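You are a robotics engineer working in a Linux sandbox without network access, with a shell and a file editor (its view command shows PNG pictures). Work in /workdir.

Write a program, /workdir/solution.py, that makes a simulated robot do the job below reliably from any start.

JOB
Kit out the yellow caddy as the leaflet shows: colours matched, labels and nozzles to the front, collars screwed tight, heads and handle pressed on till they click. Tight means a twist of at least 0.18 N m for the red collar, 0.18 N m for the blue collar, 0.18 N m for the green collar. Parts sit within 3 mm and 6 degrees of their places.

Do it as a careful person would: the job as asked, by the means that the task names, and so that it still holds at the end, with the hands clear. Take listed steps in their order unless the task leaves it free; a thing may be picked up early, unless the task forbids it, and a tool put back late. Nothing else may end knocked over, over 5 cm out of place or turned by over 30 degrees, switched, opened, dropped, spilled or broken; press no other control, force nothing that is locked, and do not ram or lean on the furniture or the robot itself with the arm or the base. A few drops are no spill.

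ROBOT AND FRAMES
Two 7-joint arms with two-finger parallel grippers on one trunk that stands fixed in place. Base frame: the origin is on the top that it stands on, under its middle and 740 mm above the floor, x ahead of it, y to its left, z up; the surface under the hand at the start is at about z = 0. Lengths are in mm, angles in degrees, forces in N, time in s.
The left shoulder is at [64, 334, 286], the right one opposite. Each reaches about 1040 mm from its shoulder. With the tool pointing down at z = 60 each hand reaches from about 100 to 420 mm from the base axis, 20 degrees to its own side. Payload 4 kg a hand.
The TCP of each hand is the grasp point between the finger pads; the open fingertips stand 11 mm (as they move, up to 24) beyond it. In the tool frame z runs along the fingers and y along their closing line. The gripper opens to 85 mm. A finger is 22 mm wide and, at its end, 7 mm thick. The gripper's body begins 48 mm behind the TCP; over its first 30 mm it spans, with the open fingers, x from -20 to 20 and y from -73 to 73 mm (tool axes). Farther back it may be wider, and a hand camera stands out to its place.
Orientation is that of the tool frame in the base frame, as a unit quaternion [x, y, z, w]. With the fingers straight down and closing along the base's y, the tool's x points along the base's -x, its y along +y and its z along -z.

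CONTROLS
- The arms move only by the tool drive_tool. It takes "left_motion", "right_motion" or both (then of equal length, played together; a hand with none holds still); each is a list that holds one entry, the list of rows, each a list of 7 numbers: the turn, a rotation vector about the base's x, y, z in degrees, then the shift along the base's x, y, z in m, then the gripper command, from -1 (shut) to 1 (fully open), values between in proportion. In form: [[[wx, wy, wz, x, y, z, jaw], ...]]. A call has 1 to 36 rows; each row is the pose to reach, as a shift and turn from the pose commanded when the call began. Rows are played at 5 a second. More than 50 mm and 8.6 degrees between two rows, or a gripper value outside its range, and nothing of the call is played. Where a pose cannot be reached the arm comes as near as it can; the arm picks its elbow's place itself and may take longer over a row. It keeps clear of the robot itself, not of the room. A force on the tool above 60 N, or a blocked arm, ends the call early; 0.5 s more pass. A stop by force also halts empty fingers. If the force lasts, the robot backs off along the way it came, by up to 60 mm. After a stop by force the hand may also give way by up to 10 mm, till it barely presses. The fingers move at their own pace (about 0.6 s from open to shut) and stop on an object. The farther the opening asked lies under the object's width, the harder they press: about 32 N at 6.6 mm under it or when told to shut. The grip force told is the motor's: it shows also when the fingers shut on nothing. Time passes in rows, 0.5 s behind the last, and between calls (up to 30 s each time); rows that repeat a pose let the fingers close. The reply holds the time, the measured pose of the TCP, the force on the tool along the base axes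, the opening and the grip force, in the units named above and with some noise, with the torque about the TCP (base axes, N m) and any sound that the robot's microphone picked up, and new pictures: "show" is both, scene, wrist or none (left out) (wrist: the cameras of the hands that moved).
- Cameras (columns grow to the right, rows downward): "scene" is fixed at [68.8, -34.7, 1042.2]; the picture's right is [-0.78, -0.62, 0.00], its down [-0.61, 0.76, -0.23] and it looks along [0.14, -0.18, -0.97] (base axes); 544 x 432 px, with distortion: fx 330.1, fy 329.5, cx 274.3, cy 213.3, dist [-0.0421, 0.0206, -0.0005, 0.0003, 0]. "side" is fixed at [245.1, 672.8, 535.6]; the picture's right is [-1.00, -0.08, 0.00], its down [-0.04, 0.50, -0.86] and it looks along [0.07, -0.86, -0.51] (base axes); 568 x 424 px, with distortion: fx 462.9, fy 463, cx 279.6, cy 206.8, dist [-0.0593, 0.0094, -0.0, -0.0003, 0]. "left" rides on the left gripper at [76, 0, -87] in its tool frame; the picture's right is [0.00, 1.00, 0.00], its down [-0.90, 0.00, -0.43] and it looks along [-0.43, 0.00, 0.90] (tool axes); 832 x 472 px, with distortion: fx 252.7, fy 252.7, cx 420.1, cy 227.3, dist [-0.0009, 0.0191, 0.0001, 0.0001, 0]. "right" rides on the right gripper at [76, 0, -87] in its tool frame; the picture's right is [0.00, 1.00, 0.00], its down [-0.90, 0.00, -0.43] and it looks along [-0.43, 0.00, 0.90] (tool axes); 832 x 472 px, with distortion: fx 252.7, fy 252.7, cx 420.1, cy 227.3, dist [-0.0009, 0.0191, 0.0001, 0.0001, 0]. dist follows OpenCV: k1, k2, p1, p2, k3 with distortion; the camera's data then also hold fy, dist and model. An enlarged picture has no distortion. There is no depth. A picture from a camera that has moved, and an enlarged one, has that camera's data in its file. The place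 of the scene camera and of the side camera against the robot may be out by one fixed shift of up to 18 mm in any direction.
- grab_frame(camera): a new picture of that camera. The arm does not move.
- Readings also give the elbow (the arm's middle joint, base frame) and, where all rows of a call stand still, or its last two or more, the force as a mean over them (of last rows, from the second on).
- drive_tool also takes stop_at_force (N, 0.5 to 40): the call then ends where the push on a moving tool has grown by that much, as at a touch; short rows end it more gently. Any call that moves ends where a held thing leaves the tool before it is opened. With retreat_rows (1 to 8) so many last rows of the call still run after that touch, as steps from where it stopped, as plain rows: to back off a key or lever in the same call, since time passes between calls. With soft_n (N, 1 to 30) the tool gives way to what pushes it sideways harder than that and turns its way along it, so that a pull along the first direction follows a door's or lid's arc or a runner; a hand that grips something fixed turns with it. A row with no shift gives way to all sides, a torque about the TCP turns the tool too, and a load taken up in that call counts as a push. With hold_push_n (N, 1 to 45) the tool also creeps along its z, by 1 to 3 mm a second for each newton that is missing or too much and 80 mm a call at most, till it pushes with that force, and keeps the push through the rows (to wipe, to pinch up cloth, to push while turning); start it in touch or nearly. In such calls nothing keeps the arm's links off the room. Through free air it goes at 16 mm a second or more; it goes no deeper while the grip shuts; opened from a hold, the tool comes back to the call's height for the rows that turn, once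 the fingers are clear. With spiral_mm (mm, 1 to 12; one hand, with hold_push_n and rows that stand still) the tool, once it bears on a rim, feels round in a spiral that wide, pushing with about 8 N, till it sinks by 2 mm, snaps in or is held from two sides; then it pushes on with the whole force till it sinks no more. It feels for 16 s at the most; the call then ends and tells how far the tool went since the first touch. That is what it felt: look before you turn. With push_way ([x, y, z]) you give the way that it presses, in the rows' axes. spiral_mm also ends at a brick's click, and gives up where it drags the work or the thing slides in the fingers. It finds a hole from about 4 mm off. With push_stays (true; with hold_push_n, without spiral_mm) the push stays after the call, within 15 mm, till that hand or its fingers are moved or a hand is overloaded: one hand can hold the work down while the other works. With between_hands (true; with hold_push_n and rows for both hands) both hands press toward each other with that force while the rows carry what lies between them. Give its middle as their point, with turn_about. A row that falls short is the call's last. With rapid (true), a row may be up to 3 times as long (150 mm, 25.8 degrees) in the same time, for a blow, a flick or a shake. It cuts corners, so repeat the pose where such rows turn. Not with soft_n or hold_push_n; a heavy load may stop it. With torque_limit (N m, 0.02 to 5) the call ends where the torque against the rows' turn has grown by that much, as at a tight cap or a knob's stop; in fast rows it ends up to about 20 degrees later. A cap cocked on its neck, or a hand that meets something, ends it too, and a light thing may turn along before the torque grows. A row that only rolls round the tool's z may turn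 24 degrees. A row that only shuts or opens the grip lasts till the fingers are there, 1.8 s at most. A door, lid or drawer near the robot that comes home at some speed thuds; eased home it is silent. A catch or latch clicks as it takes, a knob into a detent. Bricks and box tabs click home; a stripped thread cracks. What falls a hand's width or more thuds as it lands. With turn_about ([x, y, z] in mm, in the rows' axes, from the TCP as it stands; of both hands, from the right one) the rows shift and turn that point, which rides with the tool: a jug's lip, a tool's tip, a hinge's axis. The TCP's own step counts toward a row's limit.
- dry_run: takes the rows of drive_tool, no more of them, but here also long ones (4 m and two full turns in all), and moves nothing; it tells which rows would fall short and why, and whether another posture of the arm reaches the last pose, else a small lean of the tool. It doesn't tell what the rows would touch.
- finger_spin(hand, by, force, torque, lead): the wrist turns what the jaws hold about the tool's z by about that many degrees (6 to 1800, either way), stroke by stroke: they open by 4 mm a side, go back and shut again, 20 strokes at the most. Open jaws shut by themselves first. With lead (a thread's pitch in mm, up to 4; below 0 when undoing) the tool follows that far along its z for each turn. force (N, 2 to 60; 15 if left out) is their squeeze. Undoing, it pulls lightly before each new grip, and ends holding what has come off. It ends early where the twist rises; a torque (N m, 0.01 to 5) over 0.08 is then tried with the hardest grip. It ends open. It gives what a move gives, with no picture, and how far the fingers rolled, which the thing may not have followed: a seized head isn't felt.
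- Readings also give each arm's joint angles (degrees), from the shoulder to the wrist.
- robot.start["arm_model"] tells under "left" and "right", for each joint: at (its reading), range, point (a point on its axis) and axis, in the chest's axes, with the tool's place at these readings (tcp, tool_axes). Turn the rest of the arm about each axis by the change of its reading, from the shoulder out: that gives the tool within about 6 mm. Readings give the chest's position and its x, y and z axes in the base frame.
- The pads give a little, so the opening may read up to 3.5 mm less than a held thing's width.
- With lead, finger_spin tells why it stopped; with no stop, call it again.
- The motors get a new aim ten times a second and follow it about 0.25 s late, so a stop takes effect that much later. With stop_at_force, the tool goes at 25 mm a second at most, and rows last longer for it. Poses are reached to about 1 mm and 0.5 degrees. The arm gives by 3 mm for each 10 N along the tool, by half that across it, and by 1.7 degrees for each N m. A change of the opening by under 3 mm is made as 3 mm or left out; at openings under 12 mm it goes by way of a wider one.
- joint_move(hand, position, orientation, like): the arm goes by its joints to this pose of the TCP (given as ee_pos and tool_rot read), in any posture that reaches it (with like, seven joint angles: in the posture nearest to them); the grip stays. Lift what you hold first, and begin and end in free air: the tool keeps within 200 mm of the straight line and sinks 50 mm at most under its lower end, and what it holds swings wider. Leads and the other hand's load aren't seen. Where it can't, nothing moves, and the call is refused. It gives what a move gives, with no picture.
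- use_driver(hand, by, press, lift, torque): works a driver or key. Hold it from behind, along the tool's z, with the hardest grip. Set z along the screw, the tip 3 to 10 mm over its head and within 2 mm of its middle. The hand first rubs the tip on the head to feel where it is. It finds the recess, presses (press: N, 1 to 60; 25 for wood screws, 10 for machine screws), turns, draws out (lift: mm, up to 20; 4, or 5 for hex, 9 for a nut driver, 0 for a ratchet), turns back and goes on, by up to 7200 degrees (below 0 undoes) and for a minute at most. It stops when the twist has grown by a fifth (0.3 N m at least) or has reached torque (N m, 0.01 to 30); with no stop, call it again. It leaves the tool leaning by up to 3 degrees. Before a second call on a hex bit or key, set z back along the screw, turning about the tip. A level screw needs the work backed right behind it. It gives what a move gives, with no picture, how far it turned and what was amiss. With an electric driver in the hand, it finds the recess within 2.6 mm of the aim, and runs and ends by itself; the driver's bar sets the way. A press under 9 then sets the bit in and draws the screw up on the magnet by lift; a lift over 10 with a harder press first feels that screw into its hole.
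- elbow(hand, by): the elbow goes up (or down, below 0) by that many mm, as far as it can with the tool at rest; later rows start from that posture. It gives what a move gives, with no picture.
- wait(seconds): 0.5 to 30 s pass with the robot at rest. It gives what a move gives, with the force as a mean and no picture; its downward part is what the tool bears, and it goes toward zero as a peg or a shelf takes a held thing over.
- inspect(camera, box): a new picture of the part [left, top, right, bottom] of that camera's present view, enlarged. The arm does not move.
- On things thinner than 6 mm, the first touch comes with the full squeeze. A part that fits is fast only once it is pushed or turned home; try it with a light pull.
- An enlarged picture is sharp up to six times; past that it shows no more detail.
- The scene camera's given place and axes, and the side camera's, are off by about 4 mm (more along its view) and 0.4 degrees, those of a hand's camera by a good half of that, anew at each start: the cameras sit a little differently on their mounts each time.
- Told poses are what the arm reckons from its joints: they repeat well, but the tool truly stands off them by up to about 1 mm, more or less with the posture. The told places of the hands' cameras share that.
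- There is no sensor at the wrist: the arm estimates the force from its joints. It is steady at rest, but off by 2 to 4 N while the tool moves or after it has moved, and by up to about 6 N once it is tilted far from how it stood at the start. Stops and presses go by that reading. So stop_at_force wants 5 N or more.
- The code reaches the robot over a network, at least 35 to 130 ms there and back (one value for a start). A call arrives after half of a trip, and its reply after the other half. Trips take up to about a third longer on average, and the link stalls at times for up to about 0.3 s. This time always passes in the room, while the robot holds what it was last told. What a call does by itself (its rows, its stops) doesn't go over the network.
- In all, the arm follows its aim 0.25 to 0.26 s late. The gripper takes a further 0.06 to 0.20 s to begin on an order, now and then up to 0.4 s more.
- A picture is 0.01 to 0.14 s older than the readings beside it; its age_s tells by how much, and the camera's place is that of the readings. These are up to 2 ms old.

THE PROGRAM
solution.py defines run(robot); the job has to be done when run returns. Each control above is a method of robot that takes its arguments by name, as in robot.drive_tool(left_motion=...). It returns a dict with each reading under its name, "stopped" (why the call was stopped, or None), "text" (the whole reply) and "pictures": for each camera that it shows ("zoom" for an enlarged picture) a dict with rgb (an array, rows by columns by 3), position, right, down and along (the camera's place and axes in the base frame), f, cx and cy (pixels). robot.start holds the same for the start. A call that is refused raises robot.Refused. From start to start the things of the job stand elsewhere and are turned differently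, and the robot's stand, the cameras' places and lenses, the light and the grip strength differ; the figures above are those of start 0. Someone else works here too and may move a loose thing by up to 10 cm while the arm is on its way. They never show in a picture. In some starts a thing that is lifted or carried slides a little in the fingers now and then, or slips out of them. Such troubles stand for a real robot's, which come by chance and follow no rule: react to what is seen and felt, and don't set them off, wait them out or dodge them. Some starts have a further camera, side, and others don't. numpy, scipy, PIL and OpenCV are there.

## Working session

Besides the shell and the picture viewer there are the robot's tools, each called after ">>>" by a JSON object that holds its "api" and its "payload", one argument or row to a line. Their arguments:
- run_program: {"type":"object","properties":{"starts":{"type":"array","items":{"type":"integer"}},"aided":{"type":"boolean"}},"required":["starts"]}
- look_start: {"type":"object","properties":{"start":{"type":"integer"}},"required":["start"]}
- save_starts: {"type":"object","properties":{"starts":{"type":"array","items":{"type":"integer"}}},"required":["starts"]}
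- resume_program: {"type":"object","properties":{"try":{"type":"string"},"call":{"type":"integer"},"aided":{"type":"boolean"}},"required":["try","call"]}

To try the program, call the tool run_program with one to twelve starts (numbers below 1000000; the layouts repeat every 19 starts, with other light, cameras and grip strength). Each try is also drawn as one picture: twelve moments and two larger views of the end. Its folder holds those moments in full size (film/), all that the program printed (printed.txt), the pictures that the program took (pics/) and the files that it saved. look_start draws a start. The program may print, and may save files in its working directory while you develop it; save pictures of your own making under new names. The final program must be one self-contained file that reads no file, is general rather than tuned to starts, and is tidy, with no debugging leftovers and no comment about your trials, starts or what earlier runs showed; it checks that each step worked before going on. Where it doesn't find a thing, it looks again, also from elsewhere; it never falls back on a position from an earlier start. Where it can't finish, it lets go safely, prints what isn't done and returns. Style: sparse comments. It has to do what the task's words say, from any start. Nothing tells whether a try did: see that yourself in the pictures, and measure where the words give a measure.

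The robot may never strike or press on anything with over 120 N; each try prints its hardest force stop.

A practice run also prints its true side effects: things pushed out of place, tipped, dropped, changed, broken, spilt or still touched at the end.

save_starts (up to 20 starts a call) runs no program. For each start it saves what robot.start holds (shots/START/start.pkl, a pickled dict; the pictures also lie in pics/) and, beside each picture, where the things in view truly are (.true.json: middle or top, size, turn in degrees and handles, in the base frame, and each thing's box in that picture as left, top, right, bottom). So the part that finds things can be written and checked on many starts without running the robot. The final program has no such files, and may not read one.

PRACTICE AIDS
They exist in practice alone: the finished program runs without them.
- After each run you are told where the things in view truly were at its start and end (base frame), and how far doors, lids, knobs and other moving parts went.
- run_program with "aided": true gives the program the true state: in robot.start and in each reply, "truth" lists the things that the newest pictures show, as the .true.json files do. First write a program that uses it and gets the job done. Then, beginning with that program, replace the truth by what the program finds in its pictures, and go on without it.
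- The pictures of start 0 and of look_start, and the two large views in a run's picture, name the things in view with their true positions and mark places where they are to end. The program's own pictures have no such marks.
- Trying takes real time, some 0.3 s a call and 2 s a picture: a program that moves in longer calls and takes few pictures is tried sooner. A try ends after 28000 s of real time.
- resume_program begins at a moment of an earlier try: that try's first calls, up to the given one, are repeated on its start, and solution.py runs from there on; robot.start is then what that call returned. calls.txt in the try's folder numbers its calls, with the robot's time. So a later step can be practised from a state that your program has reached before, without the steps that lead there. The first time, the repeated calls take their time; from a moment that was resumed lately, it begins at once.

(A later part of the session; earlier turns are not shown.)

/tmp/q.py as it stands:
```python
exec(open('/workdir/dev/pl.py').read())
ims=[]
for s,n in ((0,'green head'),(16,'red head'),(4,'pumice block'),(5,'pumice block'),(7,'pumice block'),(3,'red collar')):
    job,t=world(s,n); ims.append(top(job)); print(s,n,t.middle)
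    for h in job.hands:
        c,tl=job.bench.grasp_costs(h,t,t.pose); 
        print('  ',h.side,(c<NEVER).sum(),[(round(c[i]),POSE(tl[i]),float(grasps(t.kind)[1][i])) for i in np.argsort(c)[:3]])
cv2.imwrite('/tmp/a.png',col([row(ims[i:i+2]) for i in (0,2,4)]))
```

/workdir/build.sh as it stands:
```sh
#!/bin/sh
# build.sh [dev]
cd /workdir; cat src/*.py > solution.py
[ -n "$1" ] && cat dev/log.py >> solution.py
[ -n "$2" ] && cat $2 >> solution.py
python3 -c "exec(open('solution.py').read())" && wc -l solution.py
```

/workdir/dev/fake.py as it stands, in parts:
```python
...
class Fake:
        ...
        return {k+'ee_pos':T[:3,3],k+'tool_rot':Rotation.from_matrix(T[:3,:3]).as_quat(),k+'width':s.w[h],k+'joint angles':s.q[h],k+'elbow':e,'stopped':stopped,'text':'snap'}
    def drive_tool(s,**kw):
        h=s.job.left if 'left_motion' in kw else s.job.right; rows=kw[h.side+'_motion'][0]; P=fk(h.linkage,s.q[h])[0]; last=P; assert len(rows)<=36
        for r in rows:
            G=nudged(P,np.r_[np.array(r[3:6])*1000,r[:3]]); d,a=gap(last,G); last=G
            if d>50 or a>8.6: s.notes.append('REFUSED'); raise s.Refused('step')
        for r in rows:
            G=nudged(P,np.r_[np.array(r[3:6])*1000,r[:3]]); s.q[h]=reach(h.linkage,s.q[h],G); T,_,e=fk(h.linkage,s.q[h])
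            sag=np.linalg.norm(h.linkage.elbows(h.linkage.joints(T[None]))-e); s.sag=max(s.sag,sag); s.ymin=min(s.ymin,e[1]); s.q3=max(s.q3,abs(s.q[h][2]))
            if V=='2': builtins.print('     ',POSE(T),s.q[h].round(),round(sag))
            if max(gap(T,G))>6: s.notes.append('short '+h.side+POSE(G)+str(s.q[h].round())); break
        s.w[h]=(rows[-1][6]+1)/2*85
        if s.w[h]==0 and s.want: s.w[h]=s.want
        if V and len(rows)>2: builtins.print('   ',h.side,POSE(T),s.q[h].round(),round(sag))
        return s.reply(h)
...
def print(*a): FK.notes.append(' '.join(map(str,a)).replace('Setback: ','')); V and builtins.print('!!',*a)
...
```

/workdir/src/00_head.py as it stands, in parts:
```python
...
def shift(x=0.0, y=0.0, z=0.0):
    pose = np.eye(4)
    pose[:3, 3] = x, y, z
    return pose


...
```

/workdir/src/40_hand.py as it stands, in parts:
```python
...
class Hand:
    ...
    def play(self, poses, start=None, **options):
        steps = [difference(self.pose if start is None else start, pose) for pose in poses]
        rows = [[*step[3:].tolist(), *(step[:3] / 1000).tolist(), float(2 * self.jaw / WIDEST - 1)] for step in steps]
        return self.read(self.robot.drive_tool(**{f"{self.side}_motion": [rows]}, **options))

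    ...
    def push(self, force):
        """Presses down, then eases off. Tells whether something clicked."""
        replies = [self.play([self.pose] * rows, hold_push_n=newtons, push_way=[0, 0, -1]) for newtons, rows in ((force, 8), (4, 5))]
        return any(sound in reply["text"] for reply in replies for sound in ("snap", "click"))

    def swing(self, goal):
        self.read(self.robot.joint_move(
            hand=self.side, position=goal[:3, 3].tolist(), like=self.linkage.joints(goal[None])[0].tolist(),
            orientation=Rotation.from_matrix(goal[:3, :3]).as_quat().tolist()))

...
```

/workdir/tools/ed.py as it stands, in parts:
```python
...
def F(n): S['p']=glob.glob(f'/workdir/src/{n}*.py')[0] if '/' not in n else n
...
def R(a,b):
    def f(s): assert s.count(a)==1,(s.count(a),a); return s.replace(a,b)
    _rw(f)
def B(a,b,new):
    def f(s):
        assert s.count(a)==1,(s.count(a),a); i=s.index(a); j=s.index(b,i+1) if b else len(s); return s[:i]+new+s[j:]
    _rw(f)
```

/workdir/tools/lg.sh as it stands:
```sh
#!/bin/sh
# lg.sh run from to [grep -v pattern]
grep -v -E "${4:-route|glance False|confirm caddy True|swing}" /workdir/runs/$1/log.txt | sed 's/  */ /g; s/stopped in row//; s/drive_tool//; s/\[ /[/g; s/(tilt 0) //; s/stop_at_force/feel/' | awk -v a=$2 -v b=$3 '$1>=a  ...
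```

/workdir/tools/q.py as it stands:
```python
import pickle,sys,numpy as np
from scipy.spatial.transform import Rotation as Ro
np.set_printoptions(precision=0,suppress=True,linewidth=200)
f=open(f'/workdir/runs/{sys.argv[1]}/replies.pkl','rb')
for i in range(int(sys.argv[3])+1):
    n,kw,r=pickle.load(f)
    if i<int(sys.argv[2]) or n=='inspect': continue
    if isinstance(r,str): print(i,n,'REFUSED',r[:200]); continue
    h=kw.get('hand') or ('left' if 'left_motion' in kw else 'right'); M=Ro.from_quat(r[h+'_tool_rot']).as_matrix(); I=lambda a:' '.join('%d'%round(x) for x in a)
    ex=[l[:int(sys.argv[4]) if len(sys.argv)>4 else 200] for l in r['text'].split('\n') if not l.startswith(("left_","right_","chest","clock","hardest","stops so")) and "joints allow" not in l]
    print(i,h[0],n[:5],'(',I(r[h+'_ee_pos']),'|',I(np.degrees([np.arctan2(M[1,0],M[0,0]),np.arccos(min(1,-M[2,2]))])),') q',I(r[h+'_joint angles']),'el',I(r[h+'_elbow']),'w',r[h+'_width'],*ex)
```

View /workdir/runs/016_start53/film.png

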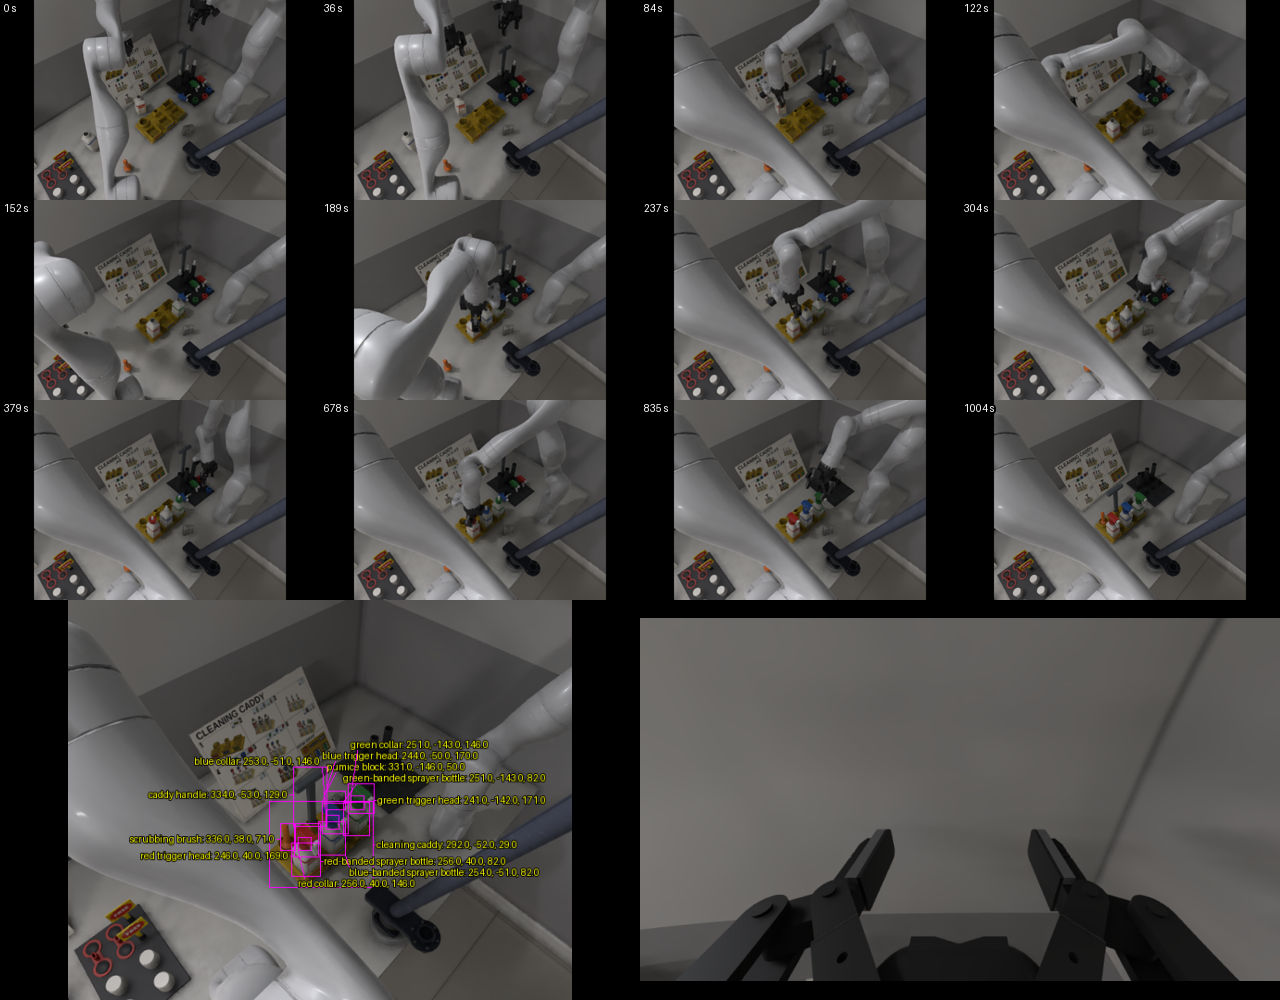

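```bash
cd /workdir; cp -r src /tmp/src_016; tools/lg.sh 016_start53 330 520 | cut -c1-170 | head -120
```

```text
330 .  {'hold_push_n': 4} right [256.0, -143.2, 223.7] F [0.5, -0.7, 4.9] w 0.0 ['heard: snap']
334 inspect green head True at [241. -141.9 169.3] yaw -91 lean 0.9 ERR [-1. 0.1 -0.7] -0.2 (tilt 2) sup 0.83
334 install ======== green head done=True
334 transfer red head right (312 -427 73|-3 4) w 24.0/40.0 c 0
339 confirm red head True at [305.6 -426.8 46.6] yaw -93 lean 3.7 ERR [0.6 0.2 0.6] -0.4 (tilt 3) sup 0.88
341 .  {'feel': 12} right [312.5, -427.5, 72.9] F [1.1, -1.4, 0.7] w 40.4 []
342 take red head w 24.0 q [-0.3 22.1 28.5 140.8 -37. 19.9 58. ]
347 check_hold red head at [244.1 40.5 221.9] yaw -92 lean 0.5 ERR [-0.9 -0.5 -0.1] 0.4 (tilt 1) sup 0.74 [0.2 0.1 0.2 0.1 -0.6 0.1]
348 confirm red collar True at [254.6 40.1 144.4] yaw -91 lean 0.2 ERR [-1.4 0.1 -1.6] -0.0 sup 0.88
351 .  {'feel': 7} right [254.1, 40.6, 206.5] F [0.2, -0.3, 4.8] w 24.0 []
352 .  {'hold_push_n': 25} right [255.4, 41.7, 195.5] F [-0.6, -3.9, 25.4] w 24.0 ['heard: snap']
353 .  {'hold_push_n': 4} right [254.0, 40.7, 195.8] F [0.2, -0.1, 4.3] w 24.0 []
358 inspect red head True at [244.2 40.7 167.3] yaw -92 lean 0.1 ERR [-1.8 0.7 -1.7] 0.1 (tilt 1) sup 0.86
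358 install ======== red head done=True
358 transfer blue head right (308 -256 26|-78 10) w 71.5/85.0 c 31 stop (345 245 12|120 90) cpu 5
364 confirm blue head True at [309.8 -270.2 20.8] yaw 87 lean 107.1 ERR [-0.2 -0.2 -0.2] 0.3 (tilt 107) sup 0.74
364 confirm blue head True at [309.9 -270.3 20.8] yaw 87 lean 107.1 ERR [-0.1 -0.3 -0.2] 0.2 (tilt 107) sup 0.82
366 .  {'feel': 12} right [306.2, -256.3, 22.6] F [0.0, -0.2, 0.5] w 85.2 []
368 take blue head w 74.0 q [37.7 33.7 14.9 136.2 1.1 17.5 -104. ] cpu 5
375 elbow {'hand': 'right', 'by': 56.85570218647662} -18.1 None
376 check_hold blue head at [360.4 240.6 39.9] yaw -147 lean 90.0 ERR [-0.6 -0.4 -1.1] 12.9 (tilt 90) sup 0.78 [0.2 0.2 0.2 -0.7 0.1 0.2]
379 .  {'feel': 7} right [367.7, 228.7, 19.0] F [0.4, -0.7, 0.5] w 74.0 [' 7 (right hand): FORCE']
381 install ======== blue head done=False cpu 6
381 transfer blue head right (372 220 17|120 60) w 71.5/85.0 c 43
383 elbow {'hand': 'right', 'by': 109.50185662904876} -9.0 None
385 elbow {'hand': 'right', 'by': 89.56711480839225} -2.3 None
389 confirm blue head True at [361.6 239.9 12.9] yaw 83 lean 89.3 ERR [0.6 -0.1 0.9] 30.5 (tilt 90) sup 0.75
389 confirm blue head True at [361.6 239.9 12.9] yaw 83 lean 89.3 ERR [0.6 -0.1 0.9] 30.4 (tilt 90) sup 0.84
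391 .  {'feel': 12} right [372.8, 220.1, 18.3] F [-1.7, -0.1, 1.0] w 85.2 []
392 take blue head w 74.0 q [30.8 68.1 -8.5 81. -70. 55.7 141.5]
398 check_hold blue head at [242.1 -51.6 221.5] yaw -92 lean 0.6 ERR [0.1 -0.6 0.5] -0.7 (tilt 2) sup 0.82 [0.4 0.2 0.6 -0.3 -0.3 0.5]
399 confirm blue collar True at [252.8 -50.7 145.5] yaw -92 lean 0.2 ERR [-0.2 1.3 -0.5] 0.0 sup 0.90
402 .  {'feel': 7} right [242.4, -55.3, 206.6] F [-2.1, -1.6, 1.0] w 74.0 [' 10 (right hand): FORCE']
404 install ======== blue head done=False
404 transfer blue head right (252 -51 211|-2 0) w 24.0/40.0 c 0
407 inspect blue head True at [243.4 -50.2 180.9] yaw -92 lean 0.5 ERR [-1.6 -0.2 -2.1] -0.7 (tilt 3) sup 0.85
410 .  {'feel': 12} right [252.9, -50.4, 206.2] F [0.6, -0.8, -1.2] w 39.6 []
411 take blue head w 24.0 q [54.4 11.7 -0.2 113.6 -0.7 55.1 -56.1]
412 .  {'hold_push_n': 25} right [253.3, -49.4, 196.8] F [-1.0, -4.7, 24.8] w 24.0 []
413 .  {'hold_push_n': 4} right [252.9, -49.7, 196.9] F [2.1, -1.5, 4.9] w 24.0 []
418 .  {'feel': 7} right [254.3, -50.3, 228.2] F [0.6, -0.2, 2.9] w 0.0 [' 7 (right hand): FORCE']
419 .  {'hold_push_n': 45} right [255.5, -48.6, 226.5] F [-2.5, -7.2, 45.6] w 0.0 []
420 .  {'hold_push_n': 4} right [254.0, -50.2, 224.0] F [0.9, -1.3, 4.0] w 0.0 ['heard: snap']
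424 inspect blue head True at [242.9 -49.6 168.4] yaw -92 lean 0.6 ERR [-1.1 0.4 -1.6] 0.1 (tilt 2) sup 0.85
424 install ======== blue head done=True
430 inspect red head True at [245.5 40.8 167.9] yaw -91 lean 0.2 ERR [-0.5 0.8 -1.1] 0.7 (tilt 1) sup 0.75
430 inspect blue head True at [243.4 -49.6 169. ] yaw -92 lean 0.7 ERR [-0.6 0.4 -1. ] 0.4 (tilt 2) sup 0.73
430 inspect green head True at [240.8 -141.6 169.2] yaw -91 lean 0.8 ERR [-0.2 0.4 -1.8] 0.3 (tilt 1) sup 0.74
430 transfer pumice block right (133 -97 77|149 0) w 55/71 c 24
435 confirm pumice block True at [132.9 -97.8 37.5] yaw 59 lean 0.0 ERR [-0.1 -0.8 -0.5] -1.2 sup 0.73
437 .  {'feel': 12} right [133.6, -97.6, 76.3] F [-1.0, -0.5, 0.5] w 70.8 []
439 take pumice block w 55.2 q [67.8 19.4 -5.7 141.1 5.7 19.7 70.4]
445 check_hold pumice block at [332.2 -145.5 113.6] yaw -91 lean 3.4 ERR [-0.8 0.5 -0.4] -0.5 (tilt 3) sup 0.77 [0.3 -0.1 0.3 -0. 0. -0.1]
449 .  {'feel': 7} right [335.4, -145.5, 90.4] F [1.5, -0.8, 1.5] w 55.2 [' 10 (right hand): FORCE']
454 inspect pumice block True at [329.9 -145.3 49. ] yaw -91 lean 0.2 ERR [-1.1 0.7 -1. ] -0.1 sup 0.78
454 install ======== pumice block done=True
454 transfer brush right (205 253 107|22 0) w 18.3/34.3 c 0
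459 confirm brush True at [204.1 253.7 59. ] yaw 7 lean 0.0 ERR [-0.9 -0.3 -0. ] 0.0 sup 0.80
461 .  {'feel': 12} right [204.6, 253.4, 106.4] F [0.5, -1.4, -0.2] w 34.8 []
462 take brush w 18.8 q [75.6 49.7 -0.8 67.2 0.8 63.1 -54.3]
467 check_hold brush at [335.2 38.8 131. ] yaw -47 lean 0.4 ERR [-0.8 0.8 0. ] 0.0 sup 0.80 [0.3 0.1 0.3 0.4 -0. 0. ]
471 .  {'feel': 7} right [335.0, 38.9, 118.7] F [0.5, -1.6, 0.0] w 18.8 [' 10 (right hand): FORCE']
476 inspect brush True at [335.1 38.5 72.1] yaw -46 lean 0.3 ERR [-0.9 0.5 1.1] 0.0 sup 0.78
476 install ======== brush done=True
476 transfer handle right (445 -401 239|87 0) w 20/36 c 0
480 confirm handle True at [445.6 -400.9 125.1] yaw -93 lean 0.0 ERR [0.6 1.1 0.1] 0.6 sup 0.64
482 .  {'feel': 12} right [445.7, -400.6, 237.8] F [0.9, -0.7, 0.7] w 35.6 []
483 take handle w 20.0 q [-7.1 15.3 4.5 101.8 -1.3 62.8 98.5]
488 check_hold handle at [331.8 -53.7 201.8] yaw -91 lean 0.4 ERR [-0.2 0.3 -0.2] -0.3 sup 0.65 [-0.2 0.1 -0.1 0.2 0.5 -0.1]
491 .  {'feel': 7} right [332.4, -52.8, 246.0] F [0.6, -0.3, 0.6] w 20.0 []
492 .  {'hold_push_n': 25} right [332.9, -51.7, 244.4] F [-0.2, -2.4, 23.2] w 20.0 []
493 .  {'hold_push_n': 4} right [332.2, -52.4, 244.5] F [1.1, -0.8, 3.2] w 20.0 []
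498 .  {'feel': 7} right [332.0, -52.5, 271.4] F [0.3, -1.1, 1.1] w 0.0 [' 7 (right hand): FORCE']
499 .  {'hold_push_n': 45} right [333.8, -50.9, 269.9] F [-4.0, -7.3, 43.8] w 0.0 ['heard: snap']
500 .  {'hold_push_n': 4} right [332.1, -52.8, 270.0] F [-1.2, -2.6, 2.8] w 0.0 []
504 inspect handle True at [332.7 -53.2 128.6] yaw -91 lean 0.1 ERR [-1.3 -0.2 -0.4] -0.2 sup 0.78
504 install ======== handle done=True
509 elbow {'hand': 'right', 'by': 71.21090725148801} -14.8 None
510 inspect handle True at [332.8 -53.2 127.9] yaw -91 lean 0.1 ERR [-1.2 -0.2 -1.1] -0.1 sup 0.77
515 REFUSED joint_move it found no way there; nothing moved
515 !! Setback: it found no way there; nothing moved
517 elbow {'hand': 'right', 'by': 65.31656671207743} 16.1 None
519 elbow {'hand': 'right', 'by': 66.40355821624478} 2.7 None
519 !! The caddy is kitted out.
519 end cpu 59.833806844
```

```bash
cd /workdir; for s in 38 42 43 53; do echo == $s; grep -E "hold_push_n|inspect .*(head|handle)" runs/016_start$s/log.txt | sed 's/  */ /g; s/drive_tool//; s/.hold_push_n.: //; s/at \[[^]]*\]//' | cut -c1-110; done
```

```text
== 38
 339 734 .  {25} left [254.7, -58.3, 206.1] F [-0.3, 2.8, 24.0] w 23.9 ['heard: snap']
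 340 736 .  {4} left [254.7, -57.8, 206.1] F [0.5, -1.1, 4.2] w 23.9 []
 345 740 inspect blue head True  yaw -88 lean 0.2 ERR [-0.4 -0.6 -0.9] 0.2 (tilt 1) sup 0.81
 368 783 .  {25} right [245.5, 36.0, 195.4] F [-2.9, -3.4, 20.7] w 23.9 ['heard: snap']
 369 784 .  {4} right [245.2, 35.5, 195.5] F [-1.5, 0.4, 3.9] w 23.9 []
 374 789 inspect red head True  yaw -88 lean 0.5 ERR [-0.7 0.2 -0.3] -0.1 (tilt 0) sup 0.86
 427 878 inspect green head True  yaw -89 lean 0.0 ERR [-1.6 0.1 0.1] 0.0 (tilt 1) sup 0.83
 429 879 inspect green head True  yaw -89 lean 0.0 ERR [-1.7 0.1 0. ] -0.1 (tilt 1) sup 0.83
 433 888 .  {25} right [252.9, -149.3, 194.2] F [-4.8, -2.8, 25.1] w 23.9 []
 434 889 .  {4} right [252.7, -149.5, 194.2] F [-2.3, -0.6, 6.1] w 23.9 []
 440 899 .  {45} right [255.0, -148.0, 223.7] F [-8.0, -7.9, 45.2] w 0.0 []
 441 900 .  {4} right [254.0, -149.5, 224.0] F [-1.3, -2.1, 3.8] w 0.0 []
 445 904 inspect green head True  yaw -89 lean 0.4 ERR [-1.4 -0.3 -0.6] -0.2 (tilt 1) sup 0.85
 452 914 inspect red head True  yaw -87 lean 0.3 ERR [-0.3 0. 0.4] 0.5 (tilt 0) sup 0.76
 452 914 inspect blue head True  yaw -88 lean 0.4 ERR [-0.4 -0.1 -0.3] -0.2 (tilt 1) sup 0.76
 452 914 inspect green head True  yaw -89 lean 0.5 ERR [-1.1 -0.1 0.5] -0.3 (tilt 1) sup 0.72
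 528 1031 .  {25} right [330.4, -54.0, 243.0] F [-2.7, -6.7, 24.5] w 20.0 ['heard: snap']
 529 1032 .  {4} right [330.2, -54.1, 243.0] F [1.0, -2.9, 3.9] w 20.0 []
 534 1037 inspect handle True  yaw 92 lean 0.2 ERR [-0.6 1.1 -0.2] -0.3 (tilt 0) sup 0.84
 542 1049 inspect handle True  yaw 91 lean 0.1 ERR [-1. 1. -0.2] -0.7 (tilt 0) sup 0.80
== 42
 294 637 .  {25} left [267.1, 130.8, 195.1] F [-2.7, 3.8, 24.0] w 24.1 ['heard: snap']
 295 639 .  {4} left [266.7, 131.3, 195.1] F [-0.2, 0.3, 3.9] w 24.1 []
 300 643 inspect blue head True  yaw -91 lean 0.2 ERR [-0.2 -0.5 -1.5] -0.2 (tilt 1) sup 0.81
 317 670 .  {25} left [265.3, 39.8, 195.4] F [-1.0, 5.1, 25.6] w 24.1 ['heard: snap']
 318 671 .  {4} left [264.7, 40.6, 195.4] F [0.0, 0.8, 5.5] w 24.1 []
 323 676 inspect green head True  yaw -91 lean 0.1 ERR [ 0.2 -0.7 -1.5] 0.1 (tilt 1) sup 0.82
 341 706 .  {25} left [270.8, 224.1, 196.7] F [-2.7, 2.8, 25.6] w 24.1 ['heard: snap']
 342 708 .  {4} left [269.5, 224.3, 196.8] F [0.6, 1.5, 5.1] w 24.1 []
 347 712 inspect red head True  yaw -91 lean 0.4 ERR [-0.2 0.5 -0.2] 0.2 (tilt 1) sup 0.83
 356 727 inspect red head True  yaw -91 lean 0.1 ERR [ 0.3 0.1 -0.8] 0.4 (tilt 1) sup 0.72
 356 727 inspect blue head True  yaw -91 lean 0.4 ERR [ 0.1 -0.6 0.2] -0.0 (tilt 1) sup 0.75
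 356 727 inspect green head True  yaw -91 lean 0.5 ERR [-0.1 -0.3 0.6] -0.0 (tilt 0) sup 0.73
 464 891 .  {25} right [346.2, 130.3, 245.7] F [-2.4, -4.9, 24.3] w 19.9 ['heard: snap']
 465 892 .  {4} right [346.2, 130.1, 245.7] F [-0.4, -0.1, 2.7] w 19.9 []
 470 896 inspect handle True  yaw -91 lean 0.2 ERR [-0.3 -0.4 0.8] -0.3 (tilt 0) sup 0.76
 475 903 inspect handle True  yaw -92 lean 0.1 ERR [-0. -0.4 -0.2] -0.5 (tilt 0) sup 0.74
== 43
 339 714 .  {25} left [276.2, 171.7, 198.2] F [-3.2, 3.2, 23.9] w 24.1 []
 340 715 .  {4} left [275.7, 172.0, 198.5] F [-0.4, 1.0, 4.3] w 24.1 []
 346 724 .  {45} left [273.9, 171.3, 223.8] F [-5.7, 6.4, 43.6] w 0.0 ['heard: snap']
 347 726 .  {4} left [273.1, 171.8, 223.8] F [-0.3, 0.8, 4.0] w 0.0 []
 351 729 inspect blue head True  yaw 89 lean 0.1 ERR [ 0. -0.5 -1.1] -0.1 (tilt 1) sup 0.73
 372 763 .  {25} left [275.8, 263.4, 197.2] F [-1.1, 3.1, 16.6] w 24.1 ['heard: snap']
 373 765 .  {4} left [274.7, 264.1, 196.7] F [0.4, 1.2, 3.5] w 24.1 []
 378 768 inspect green head True  yaw 89 lean 0.0 ERR [-0.3 -0.3 -0.5] -0.9 (tilt 1) sup 0.75
 402 811 .  {25} right [275.4, 82.0, 195.4] F [-1.1, -4.1, 20.2] w 24.1 ['heard: snap']
 403 812 .  {4} right [275.1, 81.5, 195.3] F [0.7, -0.7, 3.8] w 24.1 []
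 408 816 inspect red head True  yaw 89 lean 0.2 ERR [-0.2 -0.1 0.9] 0.0 (tilt 1) sup 0.85
 413 823 inspect red head True  yaw 89 lean 0.4 ERR [-0.4 0. 0.2] 0.3 (tilt 1) sup 0.77
 413 823 inspect blue head True  yaw 89 lean 0.6 ERR [-0.4 -0.4 -0.6] 0.4 (tilt 1) sup 0.76
 413 823 inspect green head True  yaw 90 lean 0.2 ERR [-0.5 -0.3 -1. ] -0.4 (tilt 1) sup 0.72
 485 940 .  {25} right [194.1, 173.1, 243.2] F [0.2, -7.0, 24.2] w 19.9 ['heard: snap']
 486 941 .  {4} right [194.1, 173.0, 243.2] F [1.0, -1.7, 3.4] w 19.9 []
 491 946 inspect handle True  yaw -90 lean 0.1 ERR [0.2 0.3 0.8] 0.0 (tilt 0) sup 0.84
 495 950 inspect handle True  yaw -90 lean 0.2 ERR [0. 0. 1.] 0.1 (tilt 0) sup 0.80
== 53
 321 707 .  {25} right [253.4, -141.7, 200.4] F [0.4, -4.4, 26.1] w 24.0 []
 322 708 .  {4} right [253.0, -142.2, 200.5] F [3.3, -1.7, 3.6] w 24.0 []
 329 719 .  {45} right [257.4, -142.3, 223.3] F [-2.8, -5.9, 46.1] w 0.0 []
 330 720 .  {4} right [256.0, -143.2, 223.7] F [0.5, -0.7, 4.9] w 0.0 ['heard: snap']
 334 723 inspect green head True  yaw -91 lean 0.9 ERR [-1. 0.1 -0.7] -0.2 (tilt 2) sup 0.83
 352 750 .  {25} right [255.4, 41.7, 195.5] F [-0.6, -3.9, 25.4] w 24.0 ['heard: snap']
 353 752 .  {4} right [254.0, 40.7, 195.8] F [0.2, -0.1, 4.3] w 24.0 []
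 358 756 inspect red head True  yaw -92 lean 0.1 ERR [-1.8 0.7 -1.7] 0.1 (tilt 1) sup 0.86
 407 840 inspect blue head True  yaw -92 lean 0.5 ERR [-1.6 -0.2 -2.1] -0.7 (tilt 3) sup 0.85
 412 848 .  {25} right [253.3, -49.4, 196.8] F [-1.0, -4.7, 24.8] w 24.0 []
 413 850 .  {4} right [252.9, -49.7, 196.9] F [2.1, -1.5, 4.9] w 24.0 []
 419 859 .  {45} right [255.5, -48.6, 226.5] F [-2.5, -7.2, 45.6] w 0.0 []
 420 860 .  {4} right [254.0, -50.2, 224.0] F [0.9, -1.3, 4.0] w 0.0 ['heard: snap']
 424 864 inspect blue head True  yaw -92 lean 0.6 ERR [-1.1 0.4 -1.6] 0.1 (tilt 2) sup 0.85
 430 874 inspect red head True  yaw -91 lean 0.2 ERR [-0.5 0.8 -1.1] 0.7 (tilt 1) sup 0.75
 430 874 inspect blue head True  yaw -92 lean 0.7 ERR [-0.6 0.4 -1. ] 0.4 (tilt 2) sup 0.73
 430 874 inspect green head True  yaw -91 lean 0.8 ERR [-0.2 0.4 -1.8] 0.3 (tilt 1) sup 0.74
 492 964 .  {25} right [332.9, -51.7, 244.4] F [-0.2, -2.4, 23.2] w 20.0 []
 493 965 .  {4} right [332.2, -52.4, 244.5] F [1.1, -0.8, 3.2] w 20.0 []
 499 974 .  {45} right [333.8, -50.9, 269.9] F [-4.0, -7.3, 43.8] w 0.0 ['heard: snap']
 500 976 .  {4} right [332.1, -52.8, 270.0] F [-1.2, -2.6, 2.8] w 0.0 []
 504 979 inspect handle True  yaw -91 lean 0.1 ERR [-1.3 -0.2 -0.4] -0.2 (tilt 0) sup 0.78
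 510 988 inspect handle True  yaw -91 lean 0.1 ERR [-1.2 -0.2 -1.1] -0.1 (tilt 0) sup 0.77
```

```bash
cd /workdir; tools/lg.sh 016_start38 374 446 | cut -c1-170; tools/lg.sh 016_start53 310 330 | cut -c1-170; python3 tools/q.py 016_start53 418 420 900
```

```text
374 inspect red head True at [235.3 35.2 168.7] yaw -88 lean 0.5 ERR [-0.7 0.2 -0.3] -0.1 sup 0.86
374 install ======== red head done=True
374 transfer green head right (221 -405 34|-152 13) w 71.5/85.0 c 55 stop (125 123 12|30 90) cpu 5
380 confirm green head True at [232.7 -397.7 21. ] yaw -163 lean 86.9 ERR [-0.3 0.3 1. ] -57.8 (tilt 90) sup 0.74
380 confirm green head True at [232.9 -397.8 21. ] yaw -163 lean 86.9 ERR [-0.1 0.2 1. ] -57.9 (tilt 90) sup 0.83
382 .  {'feel': 12} right [223.4, -405.3, 36.2] F [0.9, 0.1, -0.3] w 85.3 []
383 take green head w 65.5 q [-12.6 31.1 15.1 140.6 -14.6 25.7 -112.8] cpu 6
389 elbow {'hand': 'right', 'by': 78.66944800974011} -25.7 None
391 elbow {'hand': 'right', 'by': 59.70561959922237} -6.4 None
392 check_hold green head at [141.5 115.7 39.8] yaw -135 lean 90.5 ERR [-0.5 0.7 0.8] 91.3 (tilt 93) sup 0.65 [-0.2 2.4 -0.1 1. -0.3 -7.7]
394 check_hold green head at [138.6 120.5 39.8] yaw -137 lean 90.4 ERR [-0.4 0.5 0.8] 97.6 (tilt 92) sup 0.66 [0. 0.3 0. -0.5 -0.2 -0.1]
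397 .  {'feel': 7} right [150.0, 128.3, 37.2] F [-0.9, -1.2, -1.4] w 65.5 [' 3 (right hand): FORCE']
399 install ======== green head done=False cpu 7
399 transfer green head right (159 131 20|-150 45) w 71.5/85.0 c 43
402 elbow {'hand': 'right', 'by': 114.64172989707798} -21.3 None
404 elbow {'hand': 'right', 'by': 106.47067088783126} -20.6 None
406 elbow {'hand': 'right', 'by': 64.25596686472096} -14.6 None
408 confirm green head True at [138.5 121.7 11.8] yaw 14 lean 88.2 ERR [-0.5 0.7 -0.2] -58.5 (tilt 90) sup 0.80
408 confirm green head True at [138.5 121.7 11.8] yaw 14 lean 88.2 ERR [-0.5 0.7 -0.2] -58.5 (tilt 90) sup 0.80
408 transfer green head right (158 131 20|-156 43) w 71.5/85.0 c 43
410 confirm green head True at [138.8 121.8 12.6] yaw 37 lean 87.8 ERR [-0.2 0.8 0.6] -36.3 (tilt 90) sup 0.81
410 confirm green head True at [138.8 121.8 12.6] yaw 37 lean 87.8 ERR [-0.2 0.8 0.6] -36.3 (tilt 90) sup 0.81
412 .  {'feel': 12} right [158.2, 130.1, 21.2] F [0.7, 0.7, 1.5] w 85.3 []
413 take green head w 74.1 q [54.4 66.9 -15.9 66.2 -12.5 81.2 144.6]
418 check_hold green head at [241.1 -149.4 220.8] yaw -86 lean 3.0 ERR [-0.9 0.6 0.8] 2.4 (tilt 5) sup 0.85 [1.5 0.1 1. 0.4 0.3 -3.7]
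419 confirm green collar True at [252.7 -150. 146. ] yaw -89 lean 0.2 ERR [-1.3 -1. 0. ] -0.0 sup 0.81
422 .  {'feel': 7} right [242.4, -142.3, 201.8] F [-1.2, 2.7, 0.8] w 73.6 []
423 .  {} right [242.3, -142.4, 201.7] F [-1.1, 2.6, 0.9] w 85.3 ['heard: snap']
424 install ======== green head done=False
424 transfer green head right (252 -150 211|1 0) w 24.0/40.0 c 0
427 inspect green head True at [243.4 -149.9 170.1] yaw -89 lean 0.0 ERR [-1.6 0.1 0.1] 0.0 (tilt 1) sup 0.83
427 transfer green head right (252 -150 196|1 0) w 24.0/40.0 c 0
429 inspect green head True at [243.3 -149.9 170. ] yaw -89 lean 0.0 ERR [-1.7 0.1 0. ] -0.1 (tilt 1) sup 0.83
431 .  {'feel': 12} right [252.2, -149.9, 195.6] F [0.2, -0.6, 0.0] w 40.3 []
432 take green head w 23.9 q [77.6 2.6 36.4 127.6 -1.9 50.4 -39.1]
433 .  {'hold_push_n': 25} right [252.9, -149.3, 194.2] F [-4.8, -2.8, 25.1] w 23.9 []
434 .  {'hold_push_n': 4} right [252.7, -149.5, 194.2] F [-2.3, -0.6, 6.1] w 23.9 []
439 .  {'feel': 7} right [253.9, -149.7, 223.8] F [-2.5, -1.2, 1.5] w 0.0 [' 7 (right hand): FORCE']
440 .  {'hold_push_n': 45} right [255.0, -148.0, 223.7] F [-8.0, -7.9, 45.2] w 0.0 []
441 .  {'hold_push_n': 4} right [254.0, -149.5, 224.0] F [-1.3, -2.1, 3.8] w 0.0 []
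445 inspect green head True at [243.6 -149.3 168.4] yaw -89 lean 0.4 ERR [-1.4 -0.3 -0.6] -0.2 (tilt 1) sup 0.85
445 install ======== green head done=True
311 .  {'feel': 12} right [317.7, -363.1, 72.7] F [0.1, -0.3, 0.7] w 39.6 []
312 take green head w 24.0 q [10.3 23.8 22.8 135.6 -18.9 27.7 24.6]
316 check_hold green head at [240. -142.3 219.2] yaw -92 lean 3.6 ERR [0. 0.7 -2.8] 0.3 (tilt 1) sup 0.65 [0.1 -0.1 2.9 0.5 3.5 0.3]
317 confirm green collar True at [250.3 -143. 145.5] yaw -91 lean 0.1 ERR [-0.7 0. -0.5] 0.0 sup 0.83
320 .  {'feel': 7} right [252.4, -142.7, 208.2] F [1.4, -1.0, 1.4] w 24.0 [' 10 (right hand): FORCE']
321 .  {'hold_push_n': 25} right [253.4, -141.7, 200.4] F [0.4, -4.4, 26.1] w 24.0 []
322 .  {'hold_push_n': 4} right [253.0, -142.2, 200.5] F [3.3, -1.7, 3.6] w 24.0 []
328 .  {'feel': 7} right [256.6, -143.0, 228.9] F [0.4, -1.3, 2.1] w 0.0 [' 7 (right hand): FORCE']
329 .  {'hold_push_n': 45} right [257.4, -142.3, 223.3] F [-2.8, -5.9, 46.1] w 0.0 []
330 .  {'hold_push_n': 4} right [256.0, -143.2, 223.7] F [0.5, -0.7, 4.9] w 0.0 ['heard: snap']
418 r drive ( 254 -50 228 | -2 1 ) q 54 10 -1 111 -1 59 -56 el 107 -275 700 w 0.0 stopped in row 7 (right hand): the force on the tool changed by as much as was asked; the commanded pose now lies on the row's line, as far along as the tool got
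419 r drive ( 256 -49 226 | -2 1 ) q 54 10 -1 112 0 58 -56 el 106 -276 701 w 0.0
420 r drive ( 254 -50 224 | -2 1 ) q 54 10 -1 112 -1 58 -56 el 109 -273 700 w 0.0 heard: snap
```

```bash
cd /workdir; sed -n '405,416p' runs/016_start53/calls.txt | cut -c1-150; cat > solution.py <<'E'
import numpy as np
def run(robot):
    def go(rows, **k):
        r = robot.drive_tool(right_motion=[rows], **k)
        print(k.get('hold_push_n'), len(rows), r['right_ee_pos'], r['right_force'], r['right_torque'], r['right_width'], [l for l in r['text'].split('\n') if 'heard' in l], r['stopped'])
    still = [[0,0,0,0,0,0,-1]]
    for f in (10, 18, 25):
        go(still*8, hold_push_n=f, push_way=[0,0,-1])
    go(still*20, hold_push_n=25, push_way=[0,0,-1])
    for f, rad in ((25, 1), (25, 2), (25, 3), (30, 2), (35, 2), (40, 2)):
        rows = [[0,0,0,rad/1000*np.cos(a),rad/1000*np.sin(a),0,-1] for a in np.arange(12)*np.pi/3] + still
        go(rows, hold_push_n=f, push_way=[0,0,-1])
    go(still*5, hold_push_n=4, push_way=[0,0,-1])
E
```

```text
405 837.7 s drive_tool
406 839.6 s drive_tool
407 839.6 s inspect
408 840.9 s drive_tool
409 841.6 s drive_tool
410 844.9 s drive_tool
411 845.9 s drive_tool
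412 848.0 s drive_tool
413 849.6 s drive_tool
414 850.9 s drive_tool
415 852.7 s drive_tool
416 853.8 s drive_tool
```

>>> {"api": "resume_program", "payload": {
  "try": "016_start53",
  "call": 411
}}

```text
start 53: the program ran to its end; ended at 877 s after 11 calls; force stops 0; side effects: cd head blue is still touched; picture: runs/017_start53/film.png
truly, at the start (base frame, mm): cleaning caddy middle [292.0, -52.0, 29.0], turned -91.0 degrees; red-banded sprayer bottle middle [422.0, -13.0, 70.0], turned -110.0 degrees; dip tube middle [388.0, -304.0, 88.0], turned -93.0 degrees; blue-banded sprayer bottle middle [425.0, 309.0, 70.0], turned 12.0 degrees; dip tube middle [385.0, -368.0, 88.0], turned -93.0 degrees; green-banded sprayer bottle middle [421.0, 176.0, 70.0], turned -155.0 degrees; dip tube middle [381.0, -432.0, 88.0], turned -93.0 degrees; scrubbing brush middle [205.0, 254.0, 59.0], turned 97.0 degrees; pumice block middle [133.0, -97.0, 38.0], turned -120.0 degrees; red collar middle [219.0, -360.0, 19.0], turned 20.0 degrees; red trigger head middle [305.0, -428.0, 46.0], turned -93.0 degrees; blue collar middle [233.0, -423.0, 19.0], turned -93.0 degrees; blue trigger head middle [310.0, -271.0, 21.0], turned 87.0 degrees; green collar middle [241.0, -295.0, 19.0], turned -93.0 degrees; green trigger head middle [309.0, -364.0, 46.0], turned -93.0 degrees; caddy handle middle [446.0, -402.0, 125.0], turned -93.0 degrees
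truly, at the end (base frame, mm): cleaning caddy middle [292.0, -52.0, 29.0], turned -91.0 degrees; red-banded sprayer bottle middle [256.0, 41.0, 82.0], turned -91.0 degrees; dip tube middle [257.0, 40.0, 103.0], turned -29.0 degrees; blue-banded sprayer bottle middle [253.0, -51.0, 82.0], turned -91.0 degrees; dip tube middle [254.0, -50.0, 103.0], turned -35.0 degrees; green-banded sprayer bottle middle [251.0, -142.0, 82.0], turned -91.0 degrees; dip tube middle [252.0, -142.0, 103.0], turned -27.0 degrees; scrubbing brush middle [205.0, 254.0, 59.0], turned 97.0 degrees; pumice block middle [133.0, -97.0, 38.0], turned -120.0 degrees; red collar middle [256.0, 41.0, 146.0], turned 79.0 degrees; red trigger head middle [246.0, 41.0, 169.0], turned -92.0 degrees; blue collar middle [253.0, -51.0, 146.0], turned -37.0 degrees; blue trigger head middle [244.0, -50.0, 170.0], turned -92.0 degrees; green collar middle [251.0, -142.0, 146.0], turned -47.0 degrees; green trigger head middle [241.0, -142.0, 171.0], turned -91.0 degrees; caddy handle middle [445.0, -402.0, 125.0], turned -94.0 degrees
10 8 [252.9, -50.0, 204.1] [0.7, -1.6, 11.0] [0.18, 0.53, 0.05] 24.0 [] None
18 8 [253.3, -49.7, 198.4] [0.2, -3.6, 17.0] [0.28, 0.3, 0.19] 24.0 [] None
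25 8 [253.5, -49.5, 196.4] [-0.3, -5.1, 23.9] [0.28, 0.44, 0.04] 24.0 [] None
25 20 [253.7, -49.2, 196.1] [-0.2, -5.1, 24.1] [0.31, 0.51, 0.02] 24.0 [] None
25 13 [253.9, -49.4, 195.9] [-0.3, -4.8, 25.4] [0.27, 0.63, 0.08] 24.0 [] None
25 13 [253.8, -49.4, 195.6] [-0.6, -4.4, 25.6] [0.16, 0.48, 0.05] 24.0 [] None
25 13 [253.9, -49.4, 195.4] [-0.3, -4.4, 26.2] [0.32, 0.5, 0.22] 24.0 [] None
30 13 [254.3, -49.5, 195.4] [-1.0, -5.9, 29.1] [0.38, -0.08, 0.05] 24.0 [] None
35 13 [254.3, -49.4, 192.7] [-2.6, -6.8, 35.3] [0.03, 0.18, 0.24] 24.0 [] None
40 13 [254.5, -49.3, 192.7] [-3.3, -6.8, 40.0] [-0.17, 0.21, 0.09] 24.0 [] None
4 5 [252.7, -49.9, 192.9] [0.7, -1.0, 3.6] [0.36, -0.08, 0.13] 24.0 [] None
```

```bash
cd /workdir; cat > solution.py <<'E'
import numpy as np
def run(robot):
    def go(rows, **k):
        r = robot.drive_tool(right_motion=[rows], **k)
        print(k.get('hold_push_n'), len(rows), r['right_ee_pos'], r['right_force'], r['right_torque'], r['right_width'], [l for l in r['text'].split('\n') if 'heard' in l or 'snap' in l], r['stopped'])
    still = [[0,0,0,0,0,0,-1]]
    go(still*2)
    for f in (25, 28, 31, 34, 37, 40):
        go(still*8, hold_push_n=f, push_way=[0,0,-1])
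    go(still*5, hold_push_n=4, push_way=[0,0,-1])
    go(still*10)
    go([[0,0,0,0,0,0,0]])
    go([[0,0,0,0,0,0,0]]*5)
    go([[0,0,0,0,0,0.04,0]]*5)
E
```

```text
(no output)
```

>>> {"api": "resume_program", "payload": {
  "try": "016_start53",
  "call": 411
}}

```text
start 53: the program ran to its end; ended at 868 s after 12 calls; force stops 0; side effects: none; picture: runs/018_start53/film.png
truly, at the start (base frame, mm): cleaning caddy middle [292.0, -52.0, 29.0], turned -91.0 degrees; red-banded sprayer bottle middle [422.0, -13.0, 70.0], turned -110.0 degrees; dip tube middle [388.0, -304.0, 88.0], turned -93.0 degrees; blue-banded sprayer bottle middle [425.0, 309.0, 70.0], turned 12.0 degrees; dip tube middle [385.0, -368.0, 88.0], turned -93.0 degrees; green-banded sprayer bottle middle [421.0, 176.0, 70.0], turned -155.0 degrees; dip tube middle [381.0, -432.0, 88.0], turned -93.0 degrees; scrubbing brush middle [205.0, 254.0, 59.0], turned 97.0 degrees; pumice block middle [133.0, -97.0, 38.0], turned -120.0 degrees; red collar middle [219.0, -360.0, 19.0], turned 20.0 degrees; red trigger head middle [305.0, -428.0, 46.0], turned -93.0 degrees; blue collar middle [233.0, -423.0, 19.0], turned -93.0 degrees; blue trigger head middle [310.0, -271.0, 21.0], turned 87.0 degrees; green collar middle [241.0, -295.0, 19.0], turned -93.0 degrees; green trigger head middle [309.0, -364.0, 46.0], turned -93.0 degrees; caddy handle middle [446.0, -402.0, 125.0], turned -93.0 degrees
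truly, at the end (base frame, mm): cleaning caddy middle [292.0, -52.0, 29.0], turned -91.0 degrees; red-banded sprayer bottle middle [256.0, 40.0, 82.0], turned -91.0 degrees; blue-banded sprayer bottle middle [254.0, -51.0, 82.0], turned -91.0 degrees; green-banded sprayer bottle middle [251.0, -142.0, 82.0], turned -91.0 degrees; scrubbing brush middle [205.0, 254.0, 59.0], turned 97.0 degrees; pumice block middle [133.0, -97.0, 38.0], turned -120.0 degrees; red collar middle [256.0, 40.0, 146.0], turned 79.0 degrees; red trigger head middle [246.0, 40.0, 169.0], turned -92.0 degrees; blue collar middle [254.0, -51.0, 146.0], turned -37.0 degrees; blue trigger head middle [245.0, -50.0, 170.0], turned -92.0 degrees; green collar middle [251.0, -142.0, 146.0], turned -47.0 degrees; green trigger head middle [241.0, -142.0, 171.0], turned -91.0 degrees; caddy handle middle [445.0, -402.0, 125.0], turned -94.0 degrees; caddy leaflet middle [607.0, -131.0, 133.0], turned -86.0 degrees; sprayer parts holder middle [340.0, -365.0, 69.0], turned -94.0 degrees
None 2 [253.1, -50.5, 206.6] [0.8, -0.7, -1.0] [0.04, 0.22, 0.21] 24.0 [] None
25 8 [253.5, -49.5, 196.5] [-1.4, -4.8, 24.2] [0.23, 0.13, 0.16] 24.0 [] None
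28 8 [253.6, -49.0, 196.1] [-1.6, -5.3, 26.9] [0.24, 0.19, 0.15] 24.0 [] None
31 8 [253.5, -48.8, 195.6] [-2.0, -5.7, 31.3] [0.18, 0.27, 0.16] 24.0 [] None
34 8 [253.4, -49.2, 192.7] [-1.8, -6.2, 34.8] [-0.07, 0.34, 0.08] 24.0 ['heard: snap'] None
37 8 [253.7, -49.0, 192.7] [-3.1, -7.5, 37.4] [-0.08, 0.32, 0.2] 24.0 [] None
40 8 [253.7, -49.2, 192.6] [-2.5, -7.3, 39.5] [-0.07, 0.32, 0.22] 24.0 [] None
4 5 [253.4, -49.7, 192.7] [1.2, -0.6, 5.3] [0.18, 0.02, 0.22] 24.0 [] None
None 10 [253.3, -49.7, 192.7] [1.2, -0.6, 5.4] [0.16, 0.02, 0.23] 24.0 [] None
None 1 [253.1, -49.8, 192.6] [0.6, -0.9, 0.8] [0.14, 0.14, 0.22] 42.0 [] None
None 5 [253.1, -49.8, 192.7] [0.6, -0.9, 0.6] [0.15, 0.15, 0.22] 42.0 [] None
None 5 [252.5, -50.2, 231.0] [0.0, -1.2, -0.5] [0.06, 0.24, 0.01] 42.0 [] None
```

```bash
cd /workdir; export OMP_NUM_THREADS=1 OPENBLAS_NUM_THREADS=1; PYTHONPATH=tools python3 - <<'E'
from ed import *
F('40')
B('    def push(self, force):','    def swing(','''    def push(self):
        """Presses down harder and harder, at last with a wiggle, then eases off. Tells whether something clicked."""
        def clicks(force, sway=0.0):
            poses = [shift(sway * np.sin(a), sway * np.sin(2 * a)) @ self.pose for a in np.linspace(0, 2 * np.pi, 9)]
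            text = self.play(poses, hold_push_n=force, push_way=[0, 0, -1])["text"]
            return "snap" in text or "click" in text

        clicked = clicks(25) or clicks(35) or clicks(45) or clicks(45, 1.5)
        return clicks(4) or clicked

''')
F('55')
R('hand.push(25)','hand.push()'); R('hand.push(45)','hand.push()')
E
cat tools/ed.py; sed -n '/def push/,/def grip/p' src/40_hand.py; ./build.sh dev
```

```text
# from ed import *: F('35_find'); R(old,new); B(start,end,new); writes at once
import glob
S={}
def F(n): S['p']=glob.glob(f'/workdir/src/{n}*.py')[0] if '/' not in n else n
def _rw(f): s=open(S['p']).read(); s=f(s); open(S['p'],'w').write(s)
def R(a,b):
    def f(s): assert s.count(a)==1,(s.count(a),a); return s.replace(a,b)
    _rw(f)
def B(a,b,new):
    def f(s):
        assert s.count(a)==1,(s.count(a),a); i=s.index(a); j=s.index(b,i+1) if b else len(s); return s[:i]+new+s[j:]
    _rw(f)
    def push(self):
        """Presses down harder and harder, at last with a wiggle, then eases off. Tells whether something clicked."""
        def clicks(force, sway=0.0):
            poses = [shift(sway * np.sin(a), sway * np.sin(2 * a)) @ self.pose for a in np.linspace(0, 2 * np.pi, 9)]
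            text = self.play(poses, hold_push_n=force, push_way=[0, 0, -1])["text"]
            return "snap" in text or "click" in text

        clicked = clicks(25) or clicks(35) or clicks(45) or clicks(45, 1.5)
        return clicks(4) or clicked

    def swing(self, goal):
        self.read(self.robot.joint_move(
            hand=self.side, position=goal[:3, 3].tolist(), like=self.linkage.joints(goal[None])[0].tolist(),
            orientation=Rotation.from_matrix(goal[:3, :3]).as_quat().tolist()))

    def grip(self, width):
1818 solution.py
```

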